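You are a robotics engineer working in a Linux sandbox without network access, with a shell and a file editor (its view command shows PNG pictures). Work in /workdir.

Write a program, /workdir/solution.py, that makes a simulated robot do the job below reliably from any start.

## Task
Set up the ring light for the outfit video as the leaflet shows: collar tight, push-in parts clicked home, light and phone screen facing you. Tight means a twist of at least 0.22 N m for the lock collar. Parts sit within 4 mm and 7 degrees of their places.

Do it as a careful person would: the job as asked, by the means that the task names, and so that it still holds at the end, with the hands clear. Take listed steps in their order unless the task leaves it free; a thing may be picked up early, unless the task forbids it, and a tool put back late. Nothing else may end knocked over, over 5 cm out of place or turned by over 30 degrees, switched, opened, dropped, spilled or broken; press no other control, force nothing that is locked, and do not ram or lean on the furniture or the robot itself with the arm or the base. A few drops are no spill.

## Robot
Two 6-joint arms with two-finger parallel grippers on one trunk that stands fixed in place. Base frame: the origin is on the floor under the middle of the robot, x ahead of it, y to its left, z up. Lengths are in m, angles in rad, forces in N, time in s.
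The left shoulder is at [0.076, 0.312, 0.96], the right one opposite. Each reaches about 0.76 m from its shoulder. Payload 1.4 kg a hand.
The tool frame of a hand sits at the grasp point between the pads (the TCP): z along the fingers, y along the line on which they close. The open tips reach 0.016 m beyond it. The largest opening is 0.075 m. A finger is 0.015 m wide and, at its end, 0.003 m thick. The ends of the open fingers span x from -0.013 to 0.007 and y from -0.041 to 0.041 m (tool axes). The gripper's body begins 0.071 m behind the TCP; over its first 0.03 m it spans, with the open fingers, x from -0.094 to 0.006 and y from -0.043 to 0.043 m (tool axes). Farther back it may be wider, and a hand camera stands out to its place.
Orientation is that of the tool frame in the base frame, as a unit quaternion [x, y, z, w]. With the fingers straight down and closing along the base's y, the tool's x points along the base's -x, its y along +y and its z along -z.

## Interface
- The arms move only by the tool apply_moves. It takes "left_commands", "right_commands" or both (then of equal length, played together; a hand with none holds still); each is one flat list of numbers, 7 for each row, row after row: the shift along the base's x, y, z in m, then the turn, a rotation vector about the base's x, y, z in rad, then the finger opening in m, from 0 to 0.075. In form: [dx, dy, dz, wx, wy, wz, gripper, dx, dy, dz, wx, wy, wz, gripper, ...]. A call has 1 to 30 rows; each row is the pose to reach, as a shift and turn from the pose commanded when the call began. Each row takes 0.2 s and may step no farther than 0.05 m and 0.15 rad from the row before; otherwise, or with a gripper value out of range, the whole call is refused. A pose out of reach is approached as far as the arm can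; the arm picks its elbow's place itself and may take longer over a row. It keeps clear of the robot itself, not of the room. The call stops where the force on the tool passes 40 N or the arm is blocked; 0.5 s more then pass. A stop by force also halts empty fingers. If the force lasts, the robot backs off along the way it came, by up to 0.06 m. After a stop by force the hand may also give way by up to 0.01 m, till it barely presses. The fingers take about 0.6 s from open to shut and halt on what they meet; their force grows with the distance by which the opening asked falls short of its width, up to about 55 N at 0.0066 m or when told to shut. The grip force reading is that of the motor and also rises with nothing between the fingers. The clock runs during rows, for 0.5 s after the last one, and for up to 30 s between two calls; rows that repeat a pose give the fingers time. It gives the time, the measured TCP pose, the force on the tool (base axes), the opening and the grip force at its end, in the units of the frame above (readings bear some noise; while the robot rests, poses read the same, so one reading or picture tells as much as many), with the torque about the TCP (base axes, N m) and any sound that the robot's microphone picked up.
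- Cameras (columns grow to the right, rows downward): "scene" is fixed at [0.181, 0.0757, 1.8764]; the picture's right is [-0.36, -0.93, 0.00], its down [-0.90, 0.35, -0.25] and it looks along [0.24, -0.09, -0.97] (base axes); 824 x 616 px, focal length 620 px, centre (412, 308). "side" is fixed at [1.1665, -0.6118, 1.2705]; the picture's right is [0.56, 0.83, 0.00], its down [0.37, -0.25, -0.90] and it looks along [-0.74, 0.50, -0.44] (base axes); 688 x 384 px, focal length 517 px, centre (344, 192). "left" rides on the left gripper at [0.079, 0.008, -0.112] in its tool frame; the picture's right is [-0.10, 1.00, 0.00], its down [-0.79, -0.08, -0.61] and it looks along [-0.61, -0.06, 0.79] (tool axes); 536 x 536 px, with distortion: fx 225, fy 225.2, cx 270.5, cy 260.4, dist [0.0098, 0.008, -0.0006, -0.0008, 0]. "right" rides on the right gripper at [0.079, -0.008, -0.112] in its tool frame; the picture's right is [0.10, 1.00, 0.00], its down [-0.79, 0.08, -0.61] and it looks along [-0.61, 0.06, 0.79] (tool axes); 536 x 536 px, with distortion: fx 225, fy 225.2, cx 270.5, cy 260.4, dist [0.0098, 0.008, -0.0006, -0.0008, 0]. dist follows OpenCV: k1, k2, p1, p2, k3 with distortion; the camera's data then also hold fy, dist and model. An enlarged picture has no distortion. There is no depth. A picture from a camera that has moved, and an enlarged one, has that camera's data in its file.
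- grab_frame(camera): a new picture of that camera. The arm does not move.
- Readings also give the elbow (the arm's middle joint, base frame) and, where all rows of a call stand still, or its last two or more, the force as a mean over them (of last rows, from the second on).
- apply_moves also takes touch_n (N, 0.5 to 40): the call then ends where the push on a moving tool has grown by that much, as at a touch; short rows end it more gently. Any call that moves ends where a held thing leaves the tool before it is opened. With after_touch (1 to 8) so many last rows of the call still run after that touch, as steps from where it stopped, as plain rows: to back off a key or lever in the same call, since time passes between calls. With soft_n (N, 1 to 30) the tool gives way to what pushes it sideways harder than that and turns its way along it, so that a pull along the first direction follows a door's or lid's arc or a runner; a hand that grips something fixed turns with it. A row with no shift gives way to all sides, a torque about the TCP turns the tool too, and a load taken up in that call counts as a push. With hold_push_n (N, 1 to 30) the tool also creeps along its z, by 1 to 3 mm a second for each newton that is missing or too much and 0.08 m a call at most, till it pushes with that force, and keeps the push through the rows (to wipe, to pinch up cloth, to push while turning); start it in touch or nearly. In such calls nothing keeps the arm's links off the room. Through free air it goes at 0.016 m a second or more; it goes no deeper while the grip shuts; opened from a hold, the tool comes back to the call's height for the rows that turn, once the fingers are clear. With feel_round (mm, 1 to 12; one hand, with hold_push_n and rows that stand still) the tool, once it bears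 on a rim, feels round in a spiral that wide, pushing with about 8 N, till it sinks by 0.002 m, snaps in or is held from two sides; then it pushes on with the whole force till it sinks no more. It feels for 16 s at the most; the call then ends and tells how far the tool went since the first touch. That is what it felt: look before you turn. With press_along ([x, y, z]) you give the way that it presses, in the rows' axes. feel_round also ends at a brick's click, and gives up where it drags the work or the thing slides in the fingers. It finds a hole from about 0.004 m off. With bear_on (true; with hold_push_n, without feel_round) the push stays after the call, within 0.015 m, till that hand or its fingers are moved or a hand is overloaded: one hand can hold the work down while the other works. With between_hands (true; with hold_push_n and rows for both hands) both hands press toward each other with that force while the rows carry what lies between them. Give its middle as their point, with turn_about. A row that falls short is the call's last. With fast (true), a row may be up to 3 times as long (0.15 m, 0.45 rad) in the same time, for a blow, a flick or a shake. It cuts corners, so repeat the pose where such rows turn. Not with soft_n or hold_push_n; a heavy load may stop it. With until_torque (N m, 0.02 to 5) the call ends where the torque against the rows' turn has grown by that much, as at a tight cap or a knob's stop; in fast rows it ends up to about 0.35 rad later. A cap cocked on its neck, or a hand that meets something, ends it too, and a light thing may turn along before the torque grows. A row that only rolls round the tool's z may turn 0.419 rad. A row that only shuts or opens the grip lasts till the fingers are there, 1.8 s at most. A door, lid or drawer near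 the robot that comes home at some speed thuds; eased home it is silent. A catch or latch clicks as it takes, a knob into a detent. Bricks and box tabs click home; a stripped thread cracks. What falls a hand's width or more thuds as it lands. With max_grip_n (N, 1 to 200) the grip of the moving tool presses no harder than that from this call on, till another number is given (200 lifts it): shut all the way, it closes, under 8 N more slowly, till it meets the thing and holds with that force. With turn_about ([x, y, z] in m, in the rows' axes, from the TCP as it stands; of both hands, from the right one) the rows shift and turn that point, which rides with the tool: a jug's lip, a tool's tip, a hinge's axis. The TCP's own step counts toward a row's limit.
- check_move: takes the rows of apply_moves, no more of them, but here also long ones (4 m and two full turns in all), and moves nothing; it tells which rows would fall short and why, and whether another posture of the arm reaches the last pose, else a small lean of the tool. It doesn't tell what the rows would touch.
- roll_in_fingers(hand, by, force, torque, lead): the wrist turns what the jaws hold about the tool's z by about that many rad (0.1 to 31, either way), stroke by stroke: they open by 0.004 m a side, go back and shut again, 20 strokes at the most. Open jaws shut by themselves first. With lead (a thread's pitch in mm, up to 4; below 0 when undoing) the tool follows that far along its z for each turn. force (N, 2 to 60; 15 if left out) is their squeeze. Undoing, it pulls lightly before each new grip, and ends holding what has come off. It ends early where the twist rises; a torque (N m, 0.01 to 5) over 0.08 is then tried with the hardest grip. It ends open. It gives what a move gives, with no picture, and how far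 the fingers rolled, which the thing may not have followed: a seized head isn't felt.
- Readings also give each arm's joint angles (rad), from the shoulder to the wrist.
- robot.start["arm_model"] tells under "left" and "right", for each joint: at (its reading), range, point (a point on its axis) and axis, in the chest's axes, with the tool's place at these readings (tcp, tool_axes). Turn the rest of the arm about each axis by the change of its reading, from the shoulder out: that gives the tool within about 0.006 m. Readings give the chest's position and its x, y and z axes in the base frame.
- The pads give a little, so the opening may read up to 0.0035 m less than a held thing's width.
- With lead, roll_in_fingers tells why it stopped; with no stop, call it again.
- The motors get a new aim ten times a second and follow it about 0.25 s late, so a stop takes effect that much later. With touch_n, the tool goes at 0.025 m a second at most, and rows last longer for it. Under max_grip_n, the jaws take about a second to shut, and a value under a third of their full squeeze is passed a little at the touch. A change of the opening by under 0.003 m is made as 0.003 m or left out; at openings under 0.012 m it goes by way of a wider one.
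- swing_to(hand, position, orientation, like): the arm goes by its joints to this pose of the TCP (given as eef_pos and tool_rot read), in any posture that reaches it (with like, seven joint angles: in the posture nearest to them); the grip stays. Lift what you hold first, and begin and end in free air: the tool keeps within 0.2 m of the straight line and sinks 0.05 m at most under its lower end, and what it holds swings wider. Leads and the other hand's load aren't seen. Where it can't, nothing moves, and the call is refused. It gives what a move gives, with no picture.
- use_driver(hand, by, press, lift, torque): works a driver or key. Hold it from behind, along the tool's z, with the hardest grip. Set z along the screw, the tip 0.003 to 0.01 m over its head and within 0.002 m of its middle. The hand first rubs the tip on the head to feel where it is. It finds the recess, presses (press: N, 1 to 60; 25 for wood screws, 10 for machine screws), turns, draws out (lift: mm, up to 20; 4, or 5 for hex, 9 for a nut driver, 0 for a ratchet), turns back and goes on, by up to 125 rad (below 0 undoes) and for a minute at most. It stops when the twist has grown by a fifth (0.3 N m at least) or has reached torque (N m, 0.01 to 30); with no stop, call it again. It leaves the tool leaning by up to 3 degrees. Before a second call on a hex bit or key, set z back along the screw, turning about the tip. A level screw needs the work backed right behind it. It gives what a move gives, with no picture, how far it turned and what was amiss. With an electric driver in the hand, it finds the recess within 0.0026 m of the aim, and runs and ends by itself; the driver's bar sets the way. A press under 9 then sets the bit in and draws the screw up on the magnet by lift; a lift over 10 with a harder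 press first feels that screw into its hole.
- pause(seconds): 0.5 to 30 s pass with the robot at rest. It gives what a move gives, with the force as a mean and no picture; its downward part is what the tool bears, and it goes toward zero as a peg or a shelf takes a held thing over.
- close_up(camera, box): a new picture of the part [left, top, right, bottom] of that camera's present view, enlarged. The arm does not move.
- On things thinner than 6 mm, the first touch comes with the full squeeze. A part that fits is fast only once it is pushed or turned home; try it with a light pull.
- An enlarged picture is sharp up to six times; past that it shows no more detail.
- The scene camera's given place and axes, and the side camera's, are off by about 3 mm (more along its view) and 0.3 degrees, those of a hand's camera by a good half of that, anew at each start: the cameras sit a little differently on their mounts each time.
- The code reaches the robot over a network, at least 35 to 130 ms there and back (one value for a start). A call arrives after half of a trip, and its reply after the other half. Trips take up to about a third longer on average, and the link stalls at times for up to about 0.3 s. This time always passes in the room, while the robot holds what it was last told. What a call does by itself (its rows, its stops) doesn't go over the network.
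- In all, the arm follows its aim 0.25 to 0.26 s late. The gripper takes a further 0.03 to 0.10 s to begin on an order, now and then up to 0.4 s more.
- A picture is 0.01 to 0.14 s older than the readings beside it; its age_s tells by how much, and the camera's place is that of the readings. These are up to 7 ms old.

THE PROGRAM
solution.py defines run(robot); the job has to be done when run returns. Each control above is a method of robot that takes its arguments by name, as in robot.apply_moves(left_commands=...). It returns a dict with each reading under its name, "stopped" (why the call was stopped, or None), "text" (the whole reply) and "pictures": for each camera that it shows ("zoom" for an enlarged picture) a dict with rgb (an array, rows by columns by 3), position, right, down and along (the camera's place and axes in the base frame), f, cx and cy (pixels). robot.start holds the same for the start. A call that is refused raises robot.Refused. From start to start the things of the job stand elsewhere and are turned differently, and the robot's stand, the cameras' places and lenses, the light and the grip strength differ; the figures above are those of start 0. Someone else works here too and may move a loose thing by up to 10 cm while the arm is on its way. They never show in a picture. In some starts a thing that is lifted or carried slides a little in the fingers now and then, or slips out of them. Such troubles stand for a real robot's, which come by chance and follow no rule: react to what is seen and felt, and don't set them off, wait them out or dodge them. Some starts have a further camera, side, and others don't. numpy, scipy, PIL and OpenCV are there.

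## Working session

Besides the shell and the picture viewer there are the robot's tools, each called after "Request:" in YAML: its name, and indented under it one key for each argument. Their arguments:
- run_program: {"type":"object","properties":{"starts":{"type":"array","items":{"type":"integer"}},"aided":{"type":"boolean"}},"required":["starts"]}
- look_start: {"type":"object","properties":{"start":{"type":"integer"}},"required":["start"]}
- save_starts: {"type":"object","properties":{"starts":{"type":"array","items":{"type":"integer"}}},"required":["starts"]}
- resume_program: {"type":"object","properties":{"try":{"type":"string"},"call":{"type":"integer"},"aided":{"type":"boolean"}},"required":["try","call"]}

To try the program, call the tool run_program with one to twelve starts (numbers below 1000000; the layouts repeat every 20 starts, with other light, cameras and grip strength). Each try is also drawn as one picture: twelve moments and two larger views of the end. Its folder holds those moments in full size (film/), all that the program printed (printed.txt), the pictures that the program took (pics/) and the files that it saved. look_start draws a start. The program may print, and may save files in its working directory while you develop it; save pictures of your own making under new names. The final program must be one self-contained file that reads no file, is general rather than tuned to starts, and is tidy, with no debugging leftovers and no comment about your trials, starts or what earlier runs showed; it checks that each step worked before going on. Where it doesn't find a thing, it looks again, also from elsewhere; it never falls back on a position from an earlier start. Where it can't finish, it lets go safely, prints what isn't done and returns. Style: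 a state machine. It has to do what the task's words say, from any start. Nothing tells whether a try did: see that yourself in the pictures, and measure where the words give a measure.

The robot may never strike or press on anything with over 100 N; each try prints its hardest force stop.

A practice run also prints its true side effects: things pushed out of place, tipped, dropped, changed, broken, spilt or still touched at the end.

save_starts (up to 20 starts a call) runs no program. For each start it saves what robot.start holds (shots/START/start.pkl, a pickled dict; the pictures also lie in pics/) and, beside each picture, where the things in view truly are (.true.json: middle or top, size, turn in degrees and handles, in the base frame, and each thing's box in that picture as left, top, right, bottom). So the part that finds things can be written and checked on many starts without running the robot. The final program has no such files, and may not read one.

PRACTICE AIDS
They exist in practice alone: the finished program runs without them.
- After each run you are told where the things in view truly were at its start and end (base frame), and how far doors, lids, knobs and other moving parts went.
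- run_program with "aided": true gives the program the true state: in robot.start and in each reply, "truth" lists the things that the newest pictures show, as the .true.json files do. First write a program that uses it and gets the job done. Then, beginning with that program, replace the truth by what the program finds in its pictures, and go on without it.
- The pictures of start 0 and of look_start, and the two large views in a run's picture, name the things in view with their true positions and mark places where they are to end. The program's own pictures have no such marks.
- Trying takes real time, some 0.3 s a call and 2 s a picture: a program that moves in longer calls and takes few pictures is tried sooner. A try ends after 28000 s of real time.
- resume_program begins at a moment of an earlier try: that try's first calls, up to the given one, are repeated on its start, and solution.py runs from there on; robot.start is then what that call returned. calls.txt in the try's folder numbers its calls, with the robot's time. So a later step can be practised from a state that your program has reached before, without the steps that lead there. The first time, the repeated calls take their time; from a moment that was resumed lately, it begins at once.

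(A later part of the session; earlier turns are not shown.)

```bash
cd /workdir/src; cat d_arm.py; cat h_work.py
```

```text
# ---------------------------------------------------------------------------------------------------------------------
# One arm: its readings, its true pose, and rows that allow for its soft, sticky joints

GRAVITY = 9.81
LINK_MASSES = ((1, (0, 0, .13), 1.2), (2, (-.05, 0, .12), 1.), (3, (.03, 0, .06), .45), (4, (0, 0, .02), .35),
               (5, (0, 0, .03), .6))
WOBBLE = np.array([2.5, 3., 3., 3., 3., 3.]) * MM
USUAL_ERRORS = np.r_[np.zeros(12), -2, 0, 0, 0, -1, -.7, 1.5, .7, 5] * MM
ERROR_SPREAD = np.r_[WOBBLE, [.008] * 3, [.05] * 3, [.001] * 6, .0015, .0015, .005]
BACKLASH = .004
NO_WRENCH = np.zeros(6)
JOINT_CHOICES = np.array(list(itertools.product((0, 1), repeat=6)))


def camera_pose(picture):
    left, _, right = np.linalg.svd(np.c_[picture['right'], picture['down'], picture['along']])
    T = shift(np.array(picture['position'], float))
    T[:3, :3] = left @ right
    return T


def wrench(force, at, torque=ORIGIN):
    """A force at a point, and a torque, as one wrench about the origin."""
    return np.r_[force, cross(np.asarray(at), np.asarray(force)) + torque]


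class Arm:
    def __init__(self, world, side):
        start = world.robot.start
        self.world, self.side, self.sign = world, side, 1 if side == 'left' else -1
        self.shoulder = np.array(start['chest position']) + [.06, .3 * self.sign, 0]
        self.parent = Frame(world.state, None, shift(self.shoulder), [.01] * 3 + [.008] * 3)
        self.errors = USUAL_ERRORS.copy()
        self.play, self.drag, self.band = np.zeros(6), np.zeros(6), DEAD_BAND.copy()
        self.held, self.weight, self.held_width, self.in_step = None, 0., 0., False
        self.q = None
        self.read(start)
        self.aim, self.opening = self.q.copy(), OPEN
        world.state.join(self, ERROR_SPREAD)
        picture = start['pictures'][side]
        self.mount = inv(self.tool(self.q)) @ camera_pose(picture)
        self.camera = Frame(world.state, self, self.mount, [.0017] * 3 + [.003] * 3)
        self.camera.name, self.camera.picture = side, picture
        self.home = np.array([.75 * self.sign, -.25, 1.5, 1.4, 0, 0])

    def tool(self, q):
        return link_poses(shift(self.shoulder), q)[-1]

    def parked(self):
        return abs(self.q - self.home).max() < .1

    def holds_on(self):
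        return self.width > self.held_width / 2

    def read(self, reply):
        a = reply[self.side + '_joint angles']
        self.note_angles(np.array([a[0], a[1], a[3], a[4], a[5] - PI / 2, a[6]]) * [-self.sign, 1, 1, 1, -self.sign, -self.sign])
        self.width = reply[self.side + '_width']
        self.force, self.torque = np.array(reply[self.side + '_ft_force']), np.array(reply[self.side + '_ft_torque'])

    def read_camera(self, picture):
        """A picture's pose tells the joint angles at its own time, and more finely."""
        miss = untwist(camera_pose(picture) @ inv(self.tool(self.q) @ self.mount))
        twists = joint_twists(shift(self.shoulder), self.q)
        self.note_angles(self.q + np.linalg.solve(twists.T @ twists + 1e-4 * np.eye(6), twists.T @ miss))

    def note_angles(self, q):
        if self.q is not None:
            self.play = np.clip(self.play + (q - self.q) / BACKLASH, -1, 1)
        self.q, self.known = q, {}
        self.effects = self.error_effects(q, self.play)

    def error_effects(self, q, play):
        """How wobble, offsets, backlash and sag take the joints from their readings."""
        links = link_poses(np.eye(4), q)
        reaches = [(k, mass, apply(links[k], np.array(centre))) for k, centre, mass in LINK_MASSES]
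        loads = [GRAVITY * sum(mass * cross(links[j][:3, 1], at - links[j][:3, 3]) @ -UP for k, mass, at in reaches if k >= j)
                 for j in (1, 2, 3)]
        return np.c_[np.eye(6), np.eye(6), np.diag(play), np.eye(6)[:, 1:4] * loads]

    def angles(self):
        return self.q + self.effects @ self.errors

    def links(self):
        if 'links' not in self.known:
            self.known['links'] = self.true_links(self.q)
        return self.known['links']

    def pose(self):
        return self.links()[-1]

    def twists(self):
        if 'twists' not in self.known:
            self.known['twists'] = joint_twists(self.parent.local, self.angles()) @ self.effects
        return self.known['twists']

    def correct(self, step):
        self.errors, self.known = self.errors + step, {}

    def solve(self, T):
        """The readings at which the tool truly has these poses."""
        return joint_angles(self.parent.local, T) - self.effects @ self.errors

    def true_links(self, q):
        return link_poses(self.parent.local, q + self.effects @ self.errors)

    def body(self, links, opening):
        """Its convex pieces with their poses."""
        return [(hand_hulls(opening), links[-1])] + [(hulls, links[k]) for k, hulls in LIMBS.items()]

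    def give(self, q, push):
        """How far the joints' springs yield under the load and a wrench that the tool exerts."""
        true = q + self.effects @ self.errors
        if self.held:
            centre = apply(self.true_links(q)[-1] @ self.held.local, self.held.kind.shape.middle * [1, 1, .5])
            push = push + wrench(self.weight * UP, centre)
        return push @ joint_twists(self.parent.local, true) * COMPLIANCE

    def send(self, aims, openings, **options):
        """Command joint aims, row after row. Returns why the robot stopped, if it did."""
        todo = list(zip(aims, openings))
        while todo:
            origin = self.tool(self.aim)
            rows, sent, last = [], [self.aim], np.zeros(6)
            while todo and len(rows) < 30 and norm(last[3:]) < 2.7:
                row = difference(self.tool(todo[0][0]), origin)
                if norm(row[:3] - last[:3]) > .049 or norm(row[3:] - last[3:]) > .147:
                    todo.insert(0, ((todo[0][0] + sent[-1]) / 2, todo[0][1]))
                    continue
                aim, self.opening = todo.pop(0)
                rows.append([*row, min(self.opening, OPEN)])
                sent.append(aim)
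                last = row
            stopped = self.world.move(**{self.side + '_commands': np.ravel(rows).tolist()}, **options)
            self.aim = self.q.copy() if stopped else sent[-1]
            if stopped:
                self.slacken()
                return stopped
        return None

    def slacken(self, q=None):
        """Command outright the pose at which the arm rests (or that of q): stops and contacts leave the command unsure."""
        aim = (self.q if q is None else q) + self.give(self.q, NO_WRENCH)
        T, (a, b, c, d, e, f) = self.tool(aim), aim.tolist()
        self.drag, self.in_step = np.zeros(6), False
        with contextlib.suppress(self.world.robot.Refused):
            self.world.note(self.world.robot.swing_to(
                hand=self.side, position=T[:3, 3].tolist(), orientation=Rotation.from_matrix(T[:3, :3]).as_quat().tolist(),
                like=[-self.sign * a, b, 0., c, d, PI / 2 - self.sign * e, -self.sign * f]))
            self.aim = aim
            return
        log('SWING REFUSED')

    def follow(self, path, opening=None, pushes=None, free=True, **options):
        """Take the joint readings through a path. Where it is not free, the hand touches something at its end."""
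        start, dragged = self.q, self.drag
        aims, anchor, play = [], start.copy(), self.play
        for before, q, push in zip([start, *path], path, [NO_WRENCH] * len(path) if pushes is None else pushes):
            moving = abs(q - anchor) > .0008
            self.drag = np.where(moving, np.sign(q - anchor), self.drag)
            anchor = np.where(moving, q, anchor)
            play = np.clip(play + (q - before) / BACKLASH, -1, 1)
            aims.append(q + self.band * self.drag + self.give(q, push))
        stopped = self.send(aims, [self.opening if opening is None else opening] * len(aims), **options)
        self.play = np.where(abs(path - start).max(0) > 4 * BACKLASH, play, self.play)
        self.note_angles(self.q)
        keep = np.exp(-abs(self.q - start).max() / .2)
        self.errors[:6] *= keep
        self.world.state.renew(slice(self.slot.start, self.slot.start + 6), WOBBLE, keep)
        if free and not stopped:
            if self.in_step and keep > .8 and self.q[2] > .85:
                overshoot = ((self.q - path[-1]) * self.drag * (self.drag * dragged < 0)).clip(-.006, .006)
                self.band = np.clip(self.band - .12 * overshoot, .5 * DEAD_BAND, 1.7 * DEAD_BAND)
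            self.aim = self.q + self.band * self.drag + self.give(self.q, NO_WRENCH)
        self.in_step = free and not stopped
        return stopped

    def paced(self, path, pace):
        """Rows along a path of joint angles, easing in and out; pace is the longest step of the tool."""
        tools = self.tool(path)
        steps = np.maximum(norm(np.diff(tools[:, :3, 3], axis=0)), norm(np.diff(tools[:, :3, :3], axis=0)).max(1) / 3)
        marks = np.r_[0, np.cumsum(steps + 1e-9)]
        count = int(np.ceil(marks[-1] / pace)) + 2
        speeds = np.minimum(np.arange(1, count + 1), np.arange(count, 0, -1) - .3).clip(None, 2.)
        return np.stack([np.interp(np.cumsum(speeds) / speeds.sum() * marks[-1], marks, q) for q in path.T], 1)

    def straight(self, T, start=None, count=9):
        """Joint readings along the straight way of the tool to T."""
        start = self.pose() if start is None else start
        way = difference(T, start)
        path = self.solve(np.array([twist(way * share, start[:3, 3]) @ start for share in np.linspace(0, 1, count)]))
        if (path[:, 2] < .25).any() or (np.minimum(path - LOWEST, HIGHEST - path) < -.03).any():
            raise Setback(f'the {self.side} arm cannot reach there')
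        return path.clip(LOWEST, HIGHEST)

    def line(self, T, pace=.012, **options):
        return self.follow(self.paced(self.straight(T), pace), **options)

    def settle(self, T, across=.0012, upward=.0012, angle=.02, point=None, tries=3):
        """Bring the tool close to T, judged at a point that it carries, with only those joints that are worth the jolt."""
        tolerances = np.array([across, across, upward, angle, angle, angle])
        for _ in range(tries):
            at = self.pose()[:3, 3] if point is None else apply(self.pose(), point)
            miss = untwist(T @ inv(self.pose()), at) / tolerances
            effects = adjoint(shift(-at)) @ joint_twists(self.parent.local, self.angles()) / tolerances[:, None]
            chosen = effects * JOINT_CHOICES[:, None]
            steps = np.linalg.pinv(chosen) @ miss
            left = norm(miss - steps @ effects.T) ** 2 + ((chosen * STICK_SLIP) ** 2).sum((1, 2))
            best = left.argmin()
            log('  settle', miss * tolerances * 1e3, JOINT_CHOICES[best], steps[best] * 1e3)
            if miss @ miss < max(1.3, left[best] + .4):
                break
            self.drag = np.where(abs(steps[best]) > .0008, self.drag, self.drag.clip(-.5, .5))
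            self.follow(self.q + np.outer([.5, 1], steps[best]))

    def work_fingers(self, opening, **options):
        """Open or shut with the joints' springs slack."""
        self.drag = np.zeros(6)
        return self.send([self.q + self.give(self.q, NO_WRENCH)] * 3, [self.opening, opening, opening], **options)
# ---------------------------------------------------------------------------------------------------------------------
# Handling one part

PUSHES = (14., 20., 26., 32.)
FIRST_PUSH = 7.
LONGEST_LEAD = .105
BACK_LEAN = .06


@dataclass
class Seat:
    """Where a part goes on its host and how far it goes in. Without a click, it is home within the slack of that."""
    host: Thing
    place: tuple
    depth: float
    clicks: bool = True
    slack: float = .0025
    backrest: bool = False

    def pose(self):
        return self.host.pose() @ shift(np.array(self.place) * MM)

    def offsets(self, part):
        """How far the part lies beside and above its place, and by what angle it is off."""
        T = inv(self.pose()) @ part.pose()
        angle = np.arccos(min(T[2, 2], 1)) if part.kind.round else min(norm(untwist(T @ spin)[3:]) for spin in part.kind.symmetries)
        return norm(T[:2, 3]), T[2, 3], angle

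    def holds(self, part):
        aside, height, tilt = self.offsets(part)
        return aside < .004 and height < self.depth - .0005 and tilt < .2

    def lean(self, part):
        """How far the part leans toward the back."""
        return self.pose()[:3, 1] @ part.pose()[:3, 2]


class Hands:
    def __init__(self, world):
        self.world = world

    def calibrate(self, thing):
        """Learn both arms' errors by looking at a thing from several sides."""
        world = self.world
        for arm in world.arms:
            postures = []

            def unlike_before(ways, q):
                return sum(3 * np.exp(-((q - earlier)[:, 3:] ** 2).sum(1)) for earlier in postures) + .5 * ways[:, 2]

            for distance in (.32, .26, .22):
                q = world.vantage(arm, thing.middle(), distance, unlike_before)
                if q is not None:
                    world.travel(arm, q)
                    world.look(arm.camera, thing)
                    postures.append(q)
            world.park(arm)

    def grip(self, thing, leg):
        """Go to the thing by sight and grip it."""
        world, arm = self.world, leg.arm
        planned = thing.pose()

        def grip():
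            thing.spin_toward(planned[:3, 0])
            return thing.pose() @ leg.grip

        world.park(world.other(arm))
        world.travel(arm, arm.solve(backed(grip(), STAND_OFF)), jaw_room(leg.width))
        for distance, drift in ((STAND_OFF, 3), (.022, .7)):
            if distance < STAND_OFF:
                arm.line(backed(grip(), distance), .016)
            thing.loosen([drift, drift, .5], np.array([1, 1, 2]) * min(1, .03 / thing.shape.radius))
            if not world.look(arm.camera, thing):
                raise Setback(f'the {thing.name} is not where it was')
        arm.line(grip(), .008)
        arm.settle(grip())
        arm.work_fingers(0., max_grip_n=thing.kind.squeeze)
        if not -thing.kind.squash - .006 - .04 * abs(leg.skew) < arm.width - leg.width < .005:
            arm.work_fingers(jaw_room(max(leg.width, arm.width)))
            raise Setback(f'the fingers missed the {thing.name}')
        thing.hang_on(arm)
        if leg.skew:
            swing = np.r_[ORIGIN, UP * leg.skew / 2]
            thing.put(twist(swing, arm.pose()[:3, 3]) @ thing.pose(), 2, 1, arm)
            thing.allow(swing, arm.pose()[:3, 3])
        arm.held, arm.weight, arm.held_width = thing, thing.kind.mass * GRAVITY, arm.width
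        thing.loosen([1.5, 2, 1], [2, 3, 3], arm.pose(), arm.pose()[:3, 3])
        if thing.kind.thin and leg.width < .01:
            thing.tie(arm, arm.pose() @ inv(leg.grip), [np.inf, .5, np.inf], [.4, np.inf, .4], arm.pose(), arm.pose()[:3, 3])

    def take(self, thing, leg):
        self.grip(thing, leg)
        leg.arm.line(raised(leg.arm.pose(), LIFT), .01)
        self.check_hold(leg.arm)

    def check_hold(self, arm, host=None, focus=None):
        """See how the held thing lies in the fingers now, and where it is against its host."""
        world, thing = self.world, arm.held
        thing.loosen([1, .2, 1], [.3, 2, .3], arm.pose(), arm.pose()[:3, 3])
        seen = world.look(arm.camera, *filter(None, (host, thing)), focus=focus) if arm.holds_on() else []
        if thing not in seen and not self.find_in_hand(arm):
            raise Setback(f'the {thing.name} is not in the fingers')
        if host and host not in seen and not (world.look(arm.camera, host, host.parent or host) or host in self.side_look(arm, host, thing)):
            raise Setback(f'the {host.name} is not where it was')

    def find_in_hand(self, arm):
        """Look for the held thing as if it had slid or swung a good way in the fingers, with the other hand too if need be."""
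        arm.held.loosen([5, 1, 5], [3, 12, 3], arm.pose(), arm.pose()[:3, 3])
        return arm.holds_on() and bool(self.world.look(arm.camera, arm.held) or self.side_look(arm, arm.held))

    def side_look(self, arm, *things):
        """Look at things by this hand with the other hand's camera. Returns those that were seen."""
        watcher = self.watcher(arm, arm.held.middle())
        seen = self.world.look(watcher.camera, *things) if watcher else []
        self.world.park(self.world.other(arm))
        return seen

    def second_look(self, thing, host):
        """Look at a part on its host from somewhere else. Returns whether it was seen."""
        thing.jolt(1.5)
        arm = self.world.visit(thing.middle(), .16 + thing.shape.radius / 2, lambda ways, _: 3 * (ways[:, 2] + .6) ** 2)
        return bool(arm) and thing in self.world.look(arm.camera, host, thing)

    def get_clear(self, arm):
        """After a setback: note what the hand has lost, and lift it or draw it back from the work."""
        world, thing = self.world, arm.held
        if thing and (thing.kind is BASE or not arm.holds_on()):
            thing.hang_on(None)
            arm.held, thing.known = None, thing.kind is BASE
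        if not arm.held and arm.opening < arm.width + .008:
            arm.work_fingers(jaw_room(max(arm.width, .02)))
        if world.arm_gap(arm, arm.q, world.obstacles(arm), enough=.03) < .02:
            with contextlib.suppress(Setback):
                arm.line(raised(arm.pose(), .05) if arm.held else backed(arm.pose(), STAND_OFF), .01)
        if arm.held:
            self.find_in_hand(arm)

    def tool_for(self, arm, T):
        """The tool pose that brings the held thing to T."""
        return T @ inv(arm.held.local)

    def let_go(self, arm, seat=None):
        """Open the fingers and draw the hand back. What is loose before a backrest is nudged onto that, or it might topple."""
        thing, width = arm.held, arm.width
        thing.hang_on(seat and seat.host)
        arm.held = None
        arm.slacken()
        if seat and seat.backrest and width < .02:
            T = seat.pose()
            way = (BACK_LEAN - seat.lean(thing)) * (arm.pose()[2, 3] - T[2, 3])
            arm.work_fingers(width + .006)
            with contextlib.suppress(Setback):
                arm.line(shift(T[:3, 1] * (way + .003)) @ arm.pose(), .003, free=False)
            arm.slacken()
            thing.put(T, 1.5, 1.5, seat.host)
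        arm.work_fingers(jaw_room(width + thing.kind.squash))
        thing.loosen(1, 2 * min(1., .03 / thing.shape.radius))
        arm.line(backed(arm.pose(), STAND_OFF), .01)

    def set_down(self, arm, T):
        """Put the held thing down at T."""
        world, thing = self.world, arm.held
        world.travel(arm, arm.solve(self.tool_for(arm, raised(T, LIFT))), pace=.024)
        thing.loosen([1, .2, 1], [.3, 2, .3], arm.pose(), arm.pose()[:3, 3])
        if not world.look(arm.camera, thing):
            self.find_in_hand(arm)
        arm.line(self.tool_for(arm, raised(T, .008)), .008)
        arm.line(self.tool_for(arm, raised(T, -.004)), .003, free=False)
        self.let_go(arm)
        thing.loosen(2, 3)
        if not world.look(arm.camera, thing):
            raise Setback(f'the {thing.name} did not stay where it was put')

    def put_away(self, thing):
        """Put a held thing down wherever its present grip allows."""
        places, costs = free_places(self.world, thing, thing.kind.rests, np.arange(12) * PI / 6, 2)
        leg = Planner(self.world, thing, places, LIFT, costs).leg()
        self.set_down(leg.arm, places[leg.goal])

    def relay(self, thing, leg, T):
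        """Move a thing to T; from a skewed grip, in which it may have swung round, to wherever it can then be put."""
        self.take(thing, leg)
        if leg.skew:
            self.put_away(thing)
        else:
            self.set_down(leg.arm, T)

    def line_up(self, arm, seat, spin, careful):
        """Bring the held part just over its seat by sight, with the other hand's camera too if one view leaves doubt."""
        world, thing = self.world, arm.held

        def tool(height):
            ahead = seat.backrest * np.interp(height, (.004, .03), (0, .025))
            return self.tool_for(arm, seat.pose() @ shift([0, -ahead, seat.depth + height]) @ spin)

        def focus():
            return np.r_[world.corners(thing), apply(seat.pose() @ spin, thing.shape.hulls.corners)]

        def settle(height, across):
            arm.settle(tool(height), across, .002, .015, thing.local[:3, 3])

        world.travel(arm, arm.solve(tool(.03)), pace=.024)
        seat.host.loosen([.5, .5, .1], [.1, .1, .2])
        self.check_hold(arm, seat.host)
        if world.gap([(hand_hulls(arm.width), tool(-seat.depth))], world.obstacles(arm, [thing])) < GRAZE - .002:
            raise Setback(f'the hand has no room to seat the {thing.name}')
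        arm.line(tool(.01), .006)
        settle(.01, .0015)
        self.check_hold(arm, seat.host, focus=focus())
        doubt = world.doubt(thing, seat.host, thing.pose()[:3, 3])
        log('DOUBT', doubt * 1e3)
        watcher = self.watcher(arm, raised(seat.pose(), seat.depth)[:3, 3]) if careful or thing.kind.thin or doubt > .0011 else None
        if watcher:
            world.look(watcher.camera, seat.host, thing, focus=focus())
        arm.line(tool(.004), .005)
        world.look(arm.camera, seat.host, thing, focus=focus())
        if watcher:
            world.look(watcher.camera, seat.host, thing, focus=focus())
            world.park(watcher)
        settle(.004, .0006)

    def watcher(self, arm, point):
        """Bring the other hand's camera to where it sees the point from the side. Returns that arm, if it got there."""
        world, other = self.world, self.world.other(arm)
        own = unit(point - arm.camera.pose()[:3, 3])
        q = world.vantage(other, point, .17, lambda ways, _: 5 * (ways @ own) ** 2 + 2 * ways[:, 2] ** 2)
        if q is None:
            return None
        world.travel(other, q)
        return other

    def height_over(self, thing, seat):
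        return (inv(seat.pose()) @ thing.pose())[2, 3]

    def push(self, arm, point, way, forces, may_creep=False):
        """Press straight down through a point, harder and harder until a click is heard, then ease off.

        The force comes from a command that leads the hand. Where it may lead no farther, the robot can creep on by itself.
        """
        world, start = self.world, arm.pose()
        q, force = arm.solve(raised(start, -way)), 0.
        per_newton = arm.give(q, wrench(-UP, point)) - arm.give(q, NO_WRENCH)
        lead = difference(arm.tool(q + per_newton), arm.tool(q))
        most = LONGEST_LEAD / max(norm(lead[:3]), .3 * norm(lead[3:]))
        arm.slacken()
        for wanted in forces:
            led, creeps = min(wanted, most), may_creep and wanted > most
            steps = [*np.linspace(force, led, 2 + int((led - force) / 3))[1:]] + [led] * (8 if creeps else 1)
            options = {'hold_push_n': min(wanted, 30.), 'press_along': [0, 0, -1]} if creeps else {}
            arm.drag = np.sign(per_newton)
            stopped = arm.follow([q] * len(steps), pushes=[wrench(-UP * f, point) for f in steps], free=False, **options)
            force, most = (0., .6 * led) if stopped else (led, most)
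            moved = arm.pose()[:3, 3] - start[:3, 3]
            if world.clicked or norm(moved[:2]) > .012 or -moved[2] > way + .016 or wanted >= most and not may_creep:
                break
        arm.slacken(arm.solve(raised(start, max(moved[2] + .002, -way))))
        return world.clicked

    def insert(self, arm, seat, spin):
        """Lower the held part into its seat and push it home. Returns whether it clicked."""
        world, thing = self.world, arm.held
        for attempt in range(4):
            self.line_up(arm, seat, spin, attempt > 0)
            world.clicked = False
            arm.line(raised(arm.pose(), -self.height_over(thing, seat)), .003, free=False)
            if world.clicked or self.push(arm, thing.pose()[:3, 3], self.height_over(thing, seat), [FIRST_PUSH]):
                return True
            self.check_hold(arm, seat.host)
            x, y, height = (inv(seat.pose()) @ thing.pose())[:3, 3]
            log('HEIGHT', difference(thing.pose(), seat.pose() @ spin) * 1e3)
            if np.hypot(x, y) < (.005 if height < seat.depth - .004 else .0016):
                if seat.clicks and self.push(arm, thing.pose()[:3, 3], height, PUSHES):
                    return True
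                if height > seat.slack - .0005:
                    if not seat.clicks and self.push(arm, thing.pose()[:3, 3], height, PUSHES[:1]):
                        return True
                    self.check_hold(arm, seat.host)
                    height = self.height_over(thing, seat)
                    log('HEIGHT', difference(thing.pose(), seat.pose() @ spin) * 1e3)
                if height < (seat.depth - .0015 if seat.clicks else seat.slack):
                    return False
            arm.line(raised(arm.pose(), seat.depth - height + .012), .006)
        raise Setback(f'the {thing.name} does not go in')

    def press(self, thing, seat):
        """Take a part that sits in its seat anew, as nearly from above as can be, and push it home. Returns whether it clicked."""
        leg = Planner(self.world, thing, [thing.pose()], seating=True, tilt_cost=12.).leg()
        self.grip(thing, leg)
        way = max(self.height_over(thing, seat), 0)
        clicked = self.push(leg.arm, thing.pose()[:3, 3], way, (FIRST_PUSH, *PUSHES)[:None if seat.clicks else 2], True)
        self.let_go(leg.arm, seat)
        return clicked, leg
```

```bash
cd /workdir; cat dev/aid.py; ls runs | tail -20; nproc; free -g; df -h /workdir | tail -1; grep -n "LIFT\|SETBACK\|STATE" runs/043_start69/log.txt | head -60
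```

```text
from sol import *
import pickle,time,sys,os,traceback,io
np.set_printoptions(precision=2,suppress=True,linewidth=190)
TRUE={'base':'light stand base','battery':'battery pack','remote':'shutter remote','knob':'dimmer knob','collar':'lock collar','microphone':'microphone','windshield':'microphone windshield','cradle':'phone cradle','ring':'ring light','phone':'phone','crossbar':'crossbar','board':'beige felt board','light':'ring light'}
LIVE=[None]
def log(*a):
    s=' '.join(str(x) for x in a)
    if LIVE[0] is None: print(s)
    else:
        with open('log.txt','a') as f: f.write(f'#{LIVE[0].n} {s}\n')
class Rec:
    def __init__(s,robot,n=0):
        s.robot=robot;s.start=robot.start;s.Refused=getattr(robot,'Refused',Exception);s.n=n;s.last=robot.start;s.truth=robot.start.get('truth',[]);s.moved=robot.start;LIVE[0]=s
    def __getattr__(s,name):
        if name.startswith('__') or name=='robot': raise AttributeError(name)
        f=getattr(s.robot,name)
        def call(**kw):
            r=f(**kw);s.n+=1;s.last=r
            if r.get('truth'): s.truth=r['truth']
            if name=='close_up' and ('heard' in r['text'] or r.get('heard')): log('SAYS in picture',r.get('heard'),r['text'][-200:])
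            if name!='close_up' and name!='grab_frame':
                s.moved=r
                with open('raw.txt','a') as g: g.write(f'#{s.n} {name} '+' | '.join(l for l in r['text'].split('\n') if not l.startswith(('truth','chest')))+'\n')
                extra=[l for l in r['text'].split('\n') if l and not l.startswith(('left','right','clock','chest','truth','stops so far'))]
                if extra: log('SAYS',extra)
            return r
        return call
def _names():
    N={}
    for k,v in globals().items():
        if isinstance(v,(type,Kind,Hulls)) and getattr(v,'__module__',None)==World.__module__: N[id(v)]=k
        if isinstance(v,Kind): N[id(v.shape)]=k+'.shape'
    return N
def snap(obj,fn):
    N=_names()
    class P(pickle.Pickler):
        def persistent_id(s,o):
            if isinstance(o,Rec): return 'ROBOT'
            if isinstance(o,np.ndarray) and o.dtype=='u1' and o.ndim==3: return 'np.zeros(%s,"u1")'%(o.shape,)
            return N.get(id(o))
    os.makedirs('snap',exist_ok=True)
    with open('snap/'+fn+'.pkl','wb') as f: P(f).dump(obj)
def unsnap(fn,robot=None):
    class U(pickle.Unpickler):
        def persistent_load(s,k): return robot if k=='ROBOT' else eval(k,globals())
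    return U(open(fn,'rb')).load()
def overlay(view,*fits,size=None):
    im=np.ascontiguousarray((255*(view.rgb/255.)**.7).astype('u1'))
    for f in fits:
        if isinstance(f,Outline): uv,sure=f.pixels,None
        elif f is None: continue
        else: uv,sure=view.project(apply(f.T,f.outline.points))[0],f.sure
        for i,u in enumerate(uv[::2]):
            c=(255,255,0) if sure is None else (0,255,0) if sure[2*i]>.4 else (255,0,255)
            cv2.circle(im,tuple(((u-.5)*16).astype(int)),13,c,-1,cv2.LINE_AA,4)
    return im
def true_of(w,thing):
    c=[o for o in getattr(w.robot,'truth',[]) if o['name']==TRUE.get(thing.name.split()[-1])]
    return min(c,key=lambda o:norm(np.array(o['centre'])-thing.middle())) if c else None
_sight=World.sight;_fit=World.fit
def _f(self,view,thing):
    self.lastfit=_fit(self,view,thing);return self.lastfit
def _s(self,view,thing,*a,**k):
    n=getattr(self.robot,'n',0);tag=f'{n:04d}_{thing.name.replace(" ","_")}'
    if LIVE[0]: snap((self,thing,view.camera,view.f,view.centre),'s'+tag)
    T0=thing.pose();C0=view.camera.pose();t=time.process_time();r=_sight(self,view,thing,*a,**k);f=self.__dict__.pop('lastfit')
    o=true_of(self,thing);d=untwist(f.T@inv(T0),f.about) if f else np.zeros(6)
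    log(' ',view.camera.name,thing.name,('ok ' if r else 'BAD')+(' q%.2f s%.0f n%d'%(f.quality,f.surprise,f.outline.count) if f else ''),'moved',(d[:3]*1e3).round(1),'%.1fdeg'%np.degrees(norm(d[3:])),
          *(('err',((thing.middle()-o['centre'])*1e3).round(1)) if o else ()),'cpu%.1f'%(time.process_time()-t))
    if LIVE[0]:
        os.makedirs('fit',exist_ok=True);T=view.T;view.T=C0
        im=overlay(view,*([f] if r else [Outline(view,thing.shape,T0),f]));view.T=T
        cv2.putText(im,f'#{n} {view.camera.name} {thing.name} '+('%.2f'%f.quality if f else ''),(4,20),0,.7,(255,255,0),2);cv2.imwrite(f'fit/{tag}.jpg',im[:,:,::-1],[cv2.IMWRITE_JPEG_QUALITY,85])
    return r
World.sight=_s;World.fit=_f
_follow=Arm.follow
def _fo(self,path,opening=None,pushes=None,free=True,**o):
    before=(self.q.copy(),self.aim.copy(),self.drag.copy());r=_follow(self,path,opening,pushes,free,**o)
    if LIVE[0]:
        with open('moves.pkl','ab') as f: pickle.dump((LIVE[0].n,self.side,free and not r,*before,np.array(path),self.q.copy(),self.drag.copy()),f)
    d=difference(self.true_links(path[-1])[-1],self.pose())
    log('  move',self.side,len(path),sys._getframe(1).f_code.co_name,sys._getframe(2).f_code.co_name,'at',(self.pose()[:3,3]*1e3).round(),'short',(d[:3]*1e3).round(1),'%.1fdeg'%np.degrees(norm(d[3:])),'F',self.force.round(),'w%.1f'%(self.width*1e3),*(('push',pushes[-1][:3].round()) if pushes is not None else ()),*((o,) if o else ()));return r
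Arm.follow=_fo
def chain_text(P):
    s=''
    for a,c,b in P.chain:
        k=c%len(P.grips);tl=[np.degrees(np.arccos(np.clip(-(P.poses[i]@P.grips[k])[2,2],-1,1))) for i in (a,b)]
        s+='%s%.0f>%.0f%s,'%(P.arms[c//len(P.grips)].side[0],*tl,'~%.0f'%np.degrees(P.skews[k]) if P.skews[k] else '')
    return '%.0f/%.0f:%s'%(P.costs[P.chain[0][:2]],P.price(P.chain),s[:-1]) if P.chain else 'none'
_solve=Planner.solve
def _p(self,*a,**k):
    t=time.process_time();r=_solve(self,*a,**k)
    log('PLAN',self.thing.name,chain_text(self),'w',self.widths[self.chain[0][1]%len(self.grips)] if self.chain else '','cpu%.1f'%(time.process_time()-t));return r
Planner.solve=_p
KINDS={'base':BASE,'battery':BATTERY,'remote':REMOTE,'knob':KNOB,'collar':COLLAR,'microphone':MICROPHONE,'windshield':WINDSHIELD,'cradle':CRADLE,'ring':RING,'phone':PHONE,'crossbar':CROSSBAR}
def seed(robot):
    """world with things found from the truth's rough places"""
    w=World(Rec(robot));tr=list(robot.start['truth'])
    for a in w.arms: a.follow(a.paced(np.linspace(a.q,a.home,12),.036))
    w.robot.grab_frame(camera='scene');tr=w.robot.truth;T={}
    ph=[o for o in tr if o['name']=='phone'][0]
    w.board.put(shift([*ph['centre'][:2],.729])@turn(2,np.radians(ph['yaw']))@shift([.345,.02,0]),[2,2,.5],[.05,.05,.5])
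    B=w.board.pose();w.fixtures.append(Hulls(apply(B,np.array([(x,y,z) for x in(-.22,.2) for y,z in((.215,0),(.32,.26),(.34,.26),(.34,0))]))).cloud)
    for o in tr:
        if o['name']=='floral shorts': w.fixtures.append(Hulls(np.array([[*c[:2],z] for c in o['corners']+o['own_corners'] for z in(.72,o['top_z'])])).cloud)
        n=[k for k,v in TRUE.items() if v==o['name'] and k!='board']
        if not n: continue
        n=n[0];k=KINDS[n];name='second battery' if n in T else n;t=T[name]=w.add(name,k);c=np.array(o['centre'])
        t.put(shift(c)@turn(2,np.radians(o['yaw']))@shift(-k.shape.middle),2,2 if o['tilt']<2 else 8)
        if o['tilt']>8:
            v=w.picture(w.scene,c+box(*[(-1,1)]*3)*k.shape.radius*1e3);t.put(recognise(w,v,k,c,.006,[(1,0,0)] if o['tilt']>60 and k.round else None)[0].T,3,6)
    for t in T.values(): w.look(w.scene,t)
    return w,T
039_start51
039_start52
039_start53
039_start54
039_start55
040_start41
040_start44
040_start45
040_start56
040_start57
040_start58
040_start59
040_start62
041_start57
042_start29
042_start57
043_start67
043_start69
043_start76
043_start77
2
               total        used        free      shared  buff/cache   available
Mem:               3           0           3           0           0           3
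Swap:              0           0           0
/dev/vda        252G   12G   70G  15% /
1:#0 STATE survey battery t 0.0 wall 0
51:#34 STATE place_base battery t 58.4 wall 77
72:#55 STATE place_base battery t 96.3 wall 125
79:#61 LIFT 2.0 [0. 0. 0.] lead 20 [-1.5 -0.3 -0.6] [ 0.09 -0.13  0.05]
81:#62 LIFT 4.0 [-1.52 -0.5   0.93] lead 34 [ 6.9 -2.5 -7.3] [ 0.17 -0.04  0.01]
83:#63 LIFT 6.0 [-3.13  0.2   2.15] lead 50 [  7.9  -2.8 -10.4] [ 0.21 -0.05  0.03]
85:#64 LIFT 8.0 [-2.56  0.3   2.84] lead 67 [  8.1  -3.3 -12.2] [ 0.37 -0.02  0.05]
87:#65 LIFT 9.0 [-2.09  0.43  3.81] lead 75 [  6.1   0.7 -12.9] [ 0.24 -0.06 -0.09]
89:#66 LIFT 10.0 [-2.09  0.43  3.81] lead 84 [  4.4  -0.2 -14.2] [ 0.33 -0.1  -0.03]
91:#67 LIFT 10.0 [-1.43  0.11  5.13] lead 83 [  7.6  -1.2 -16.3] [ 0.35 -0.05 -0.07]
93:#68 LIFT 10.0 [-2.08  0.43  3.84] lead 84 [  6.8  -1.  -13.2] [ 0.41  0.06 -0.09]
95:#69 LIFT 10.0 [-1.77  0.28  4.79] lead 83 [  5.7  -0.6 -15.8] [ 0.35 -0.05 -0.08]
97:#70 LIFT 10.0 [-1.77  0.28  4.79] lead 83 [  6.3   0.4 -15.4] [ 0.39 -0.08 -0.07]
99:#71 LIFT 10.0 [-1.77  0.28  4.79] lead 83 [  6.1  -0.6 -15.8] [ 0.35 -0.11 -0.06]
101:#72 LIFT 10.0 [-1.77  0.28  4.79] lead 83 [  5.9  -0.7 -16. ] [ 0.35 -0.05 -0.07]
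103:#73 LIFT 10.0 [-1.77  0.28  4.79] lead 83 [  6.    0.2 -15.8] [ 0.35 -0.1  -0.07]
105:#74 LIFT 10.0 [-1.77  0.28  4.79] lead 83 [  5.3   0.1 -15.2] [ 0.39 -0.1  -0.04]
107:#75 LIFT 10.0 [-1.77  0.28  4.79] lead 83 [  6.7   0.9 -15. ] [ 0.37 -0.06 -0.03]
109:#76 LIFT 10.0 [-1.77  0.28  4.79] lead 83 [  5.4  -0.3 -15.8] [ 0.36 -0.07 -0.01]
111:#77 LIFT 10.0 [-1.77  0.28  4.79] lead 83 [  6.5   0.3 -16.2] [ 0.35 -0.09 -0.03]
113:#78 LIFT 10.0 [-1.77  0.28  4.79] lead 83 [  5.6   0.  -15.6] [ 0.35 -0.05 -0.07]
115:#79 LIFT 10.0 [-1.77  0.28  4.79] lead 83 [  5.7   0.2 -15.6] [ 0.37 -0.06 -0.04]
117:#80 LIFT 10.0 [-1.77  0.28  4.79] lead 83 [  5.6  -0.1 -15.4] [ 0.36 -0.1  -0.03]
126:#90 STATE survey battery t 137.5 wall 181
139:#103 STATE place_base battery t 137.5 wall 195
146:#109 LIFT 2.0 [0. 0. 0.] lead 20 [ 1.  -1.6 -0.7] [0.18 0.11 0.04]
148:#110 LIFT 4.0 [-1.47 -0.36  0.58] lead 34 [ 7.7 -2.  -6.8] [ 0.31 -0.02  0.  ]
150:#111 LIFT 6.0 [-1.15 -0.52  1.96] lead 50 [ 11.7  -3.6 -12. ] [ 0.41  0.08 -0.04]
152:#112 LIFT 8.0 [-1.15 -0.52  1.96] lead 67 [  6.6  -1.2 -12. ] [ 0.29 -0.07 -0.07]
154:#113 LIFT 9.0 [-0.39 -0.52  2.87] lead 75 [  8.2  -2.4 -14.1] [ 0.36 -0.04 -0.1 ]
156:#114 LIFT 10.0 [ 0.6  -1.01  4.51] lead 83 [  6.2   0.4 -15.5] [ 0.3  -0.12 -0.15]
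158:#115 LIFT 10.0 [-0.08 -1.02  4.22] lead 83 [  2.9   1.1 -15.1] [ 0.29 -0.18 -0.07]
160:#116 LIFT 10.0 [ 0.   -0.86  4.26] lead 83 [  4.    1.6 -16.6] [ 0.36 -0.13 -0.08]
162:#117 LIFT 10.0 [ 0.3  -1.    4.68] lead 83 [  3.9   1.4 -16.6] [ 0.37 -0.11 -0.1 ]
164:#118 LIFT 10.0 [ 0.22 -1.24  4.64] lead 83 [  3.2   0.2 -16.3] [ 0.32 -0.11 -0.06]
166:#119 LIFT 10.0 [ 0.22 -1.24  4.64] lead 83 [  3.7   1.4 -17. ] [ 0.35 -0.17 -0.08]
168:#120 LIFT 10.0 [-0.16 -1.05  4.41] lead 83 [  4.2  -0.3 -16.5] [ 0.34 -0.14 -0.07]
170:#121 LIFT 10.0 [-0.08 -1.09  4.5 ] lead 83 [  8.   -1.8 -15.1] [ 0.4   0.02 -0.15]
172:#122 LIFT 10.0 [ 0.15 -0.93  4.75] lead 83 [  4.2   1.4 -16.7] [ 0.37 -0.11 -0.07]
174:#123 LIFT 10.0 [ 0.15 -0.93  4.75] lead 83 [  3.8   1.7 -16.5] [ 0.34 -0.13 -0.12]
176:#124 LIFT 10.0 [-0.23 -0.74  4.52] lead 83 [  4.3   0.6 -16.9] [ 0.37 -0.16 -0.09]
178:#125 LIFT 10.0 [-0.23 -0.74  4.52] lead 83 [  3.8   0.9 -16.8] [ 0.33 -0.1  -0.09]
180:#126 LIFT 10.0 [-0.23 -0.74  4.52] lead 83 [  3.7   1.1 -15.8] [ 0.35 -0.13 -0.09]
182:#127 LIFT 10.0 [ 0.07 -0.89  4.94] lead 83 [  4.3   0.1 -16.6] [ 0.34 -0.1  -0.1 ]
184:#128 LIFT 10.0 [-0.23 -0.74  4.51] lead 83 [  6.3   0.  -16.5] [ 0.36 -0.08 -0.11]
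193:#138 STATE survey battery t 181.4 wall 253
206:#151 STATE place_base battery t 181.4 wall 265
218:#160 LIFT 2.0 [0. 0. 0.] lead 20 [-0.9  0.   1. ] [ 0.07 -0.01  0.08]
220:#161 LIFT 4.0 [-0.67 -0.39  0.8 ] lead 34 [ 7.2 -2.6 -7.1] [ 0.2   0.01 -0.06]
222:#162 LIFT 6.0 [-0.03 -0.27  2.41] lead 50 [  7.4  -1.3 -10.8] [ 0.2  -0.17 -0.06]
224:#163 LIFT 8.0 [-0.03 -0.27  2.63] lead 67 [ 12.   -3.  -13.8] [ 0.28 -0.01 -0.06]
226:#164 LIFT 9.0 [ 1.01 -0.78  3.7 ] lead 75 [ 10.8  -1.4 -13.6] [ 0.29  0.02 -0.14]
228:#165 LIFT 10.0 [ 1.08 -1.09  4.16] lead 84 [  6.8  -1.3 -14.8] [ 0.28 -0.15 -0.07]
230:#166 LIFT 10.0 [ 0.51 -0.53  3.58] lead 84 [  7.   -0.6 -15.5] [ 0.32 -0.13 -0.07]
232:#167 LIFT 10.0 [ 0.51 -0.53  3.58] lead 84 [  7.5  -1.1 -15.7] [ 0.31 -0.12 -0.03]
234:#168 LIFT 10.0 [ 0.51 -0.53  3.58] lead 84 [  8.1  -0.4 -15.7] [ 0.32 -0.08 -0.04]
236:#169 LIFT 10.0 [ 0.51 -0.53  3.58] lead 84 [  7.4  -1.5 -16. ] [ 0.36 -0.08 -0.05]
238:#170 LIFT 10.0 [ 0.51 -0.53  3.58] lead 84 [  7.1  -0.6 -15.3] [ 0.33 -0.12 -0.04]
240:#171 LIFT 10.0 [ 0.51 -0.53  3.58] lead 84 [  7.4  -1.3 -15. ] [ 0.31 -0.11 -0.04]
242:#172 LIFT 10.0 [ 0.51 -0.53  3.58] lead 84 [  7.6  -0.4 -16.2] [ 0.38 -0.12 -0.06]
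```

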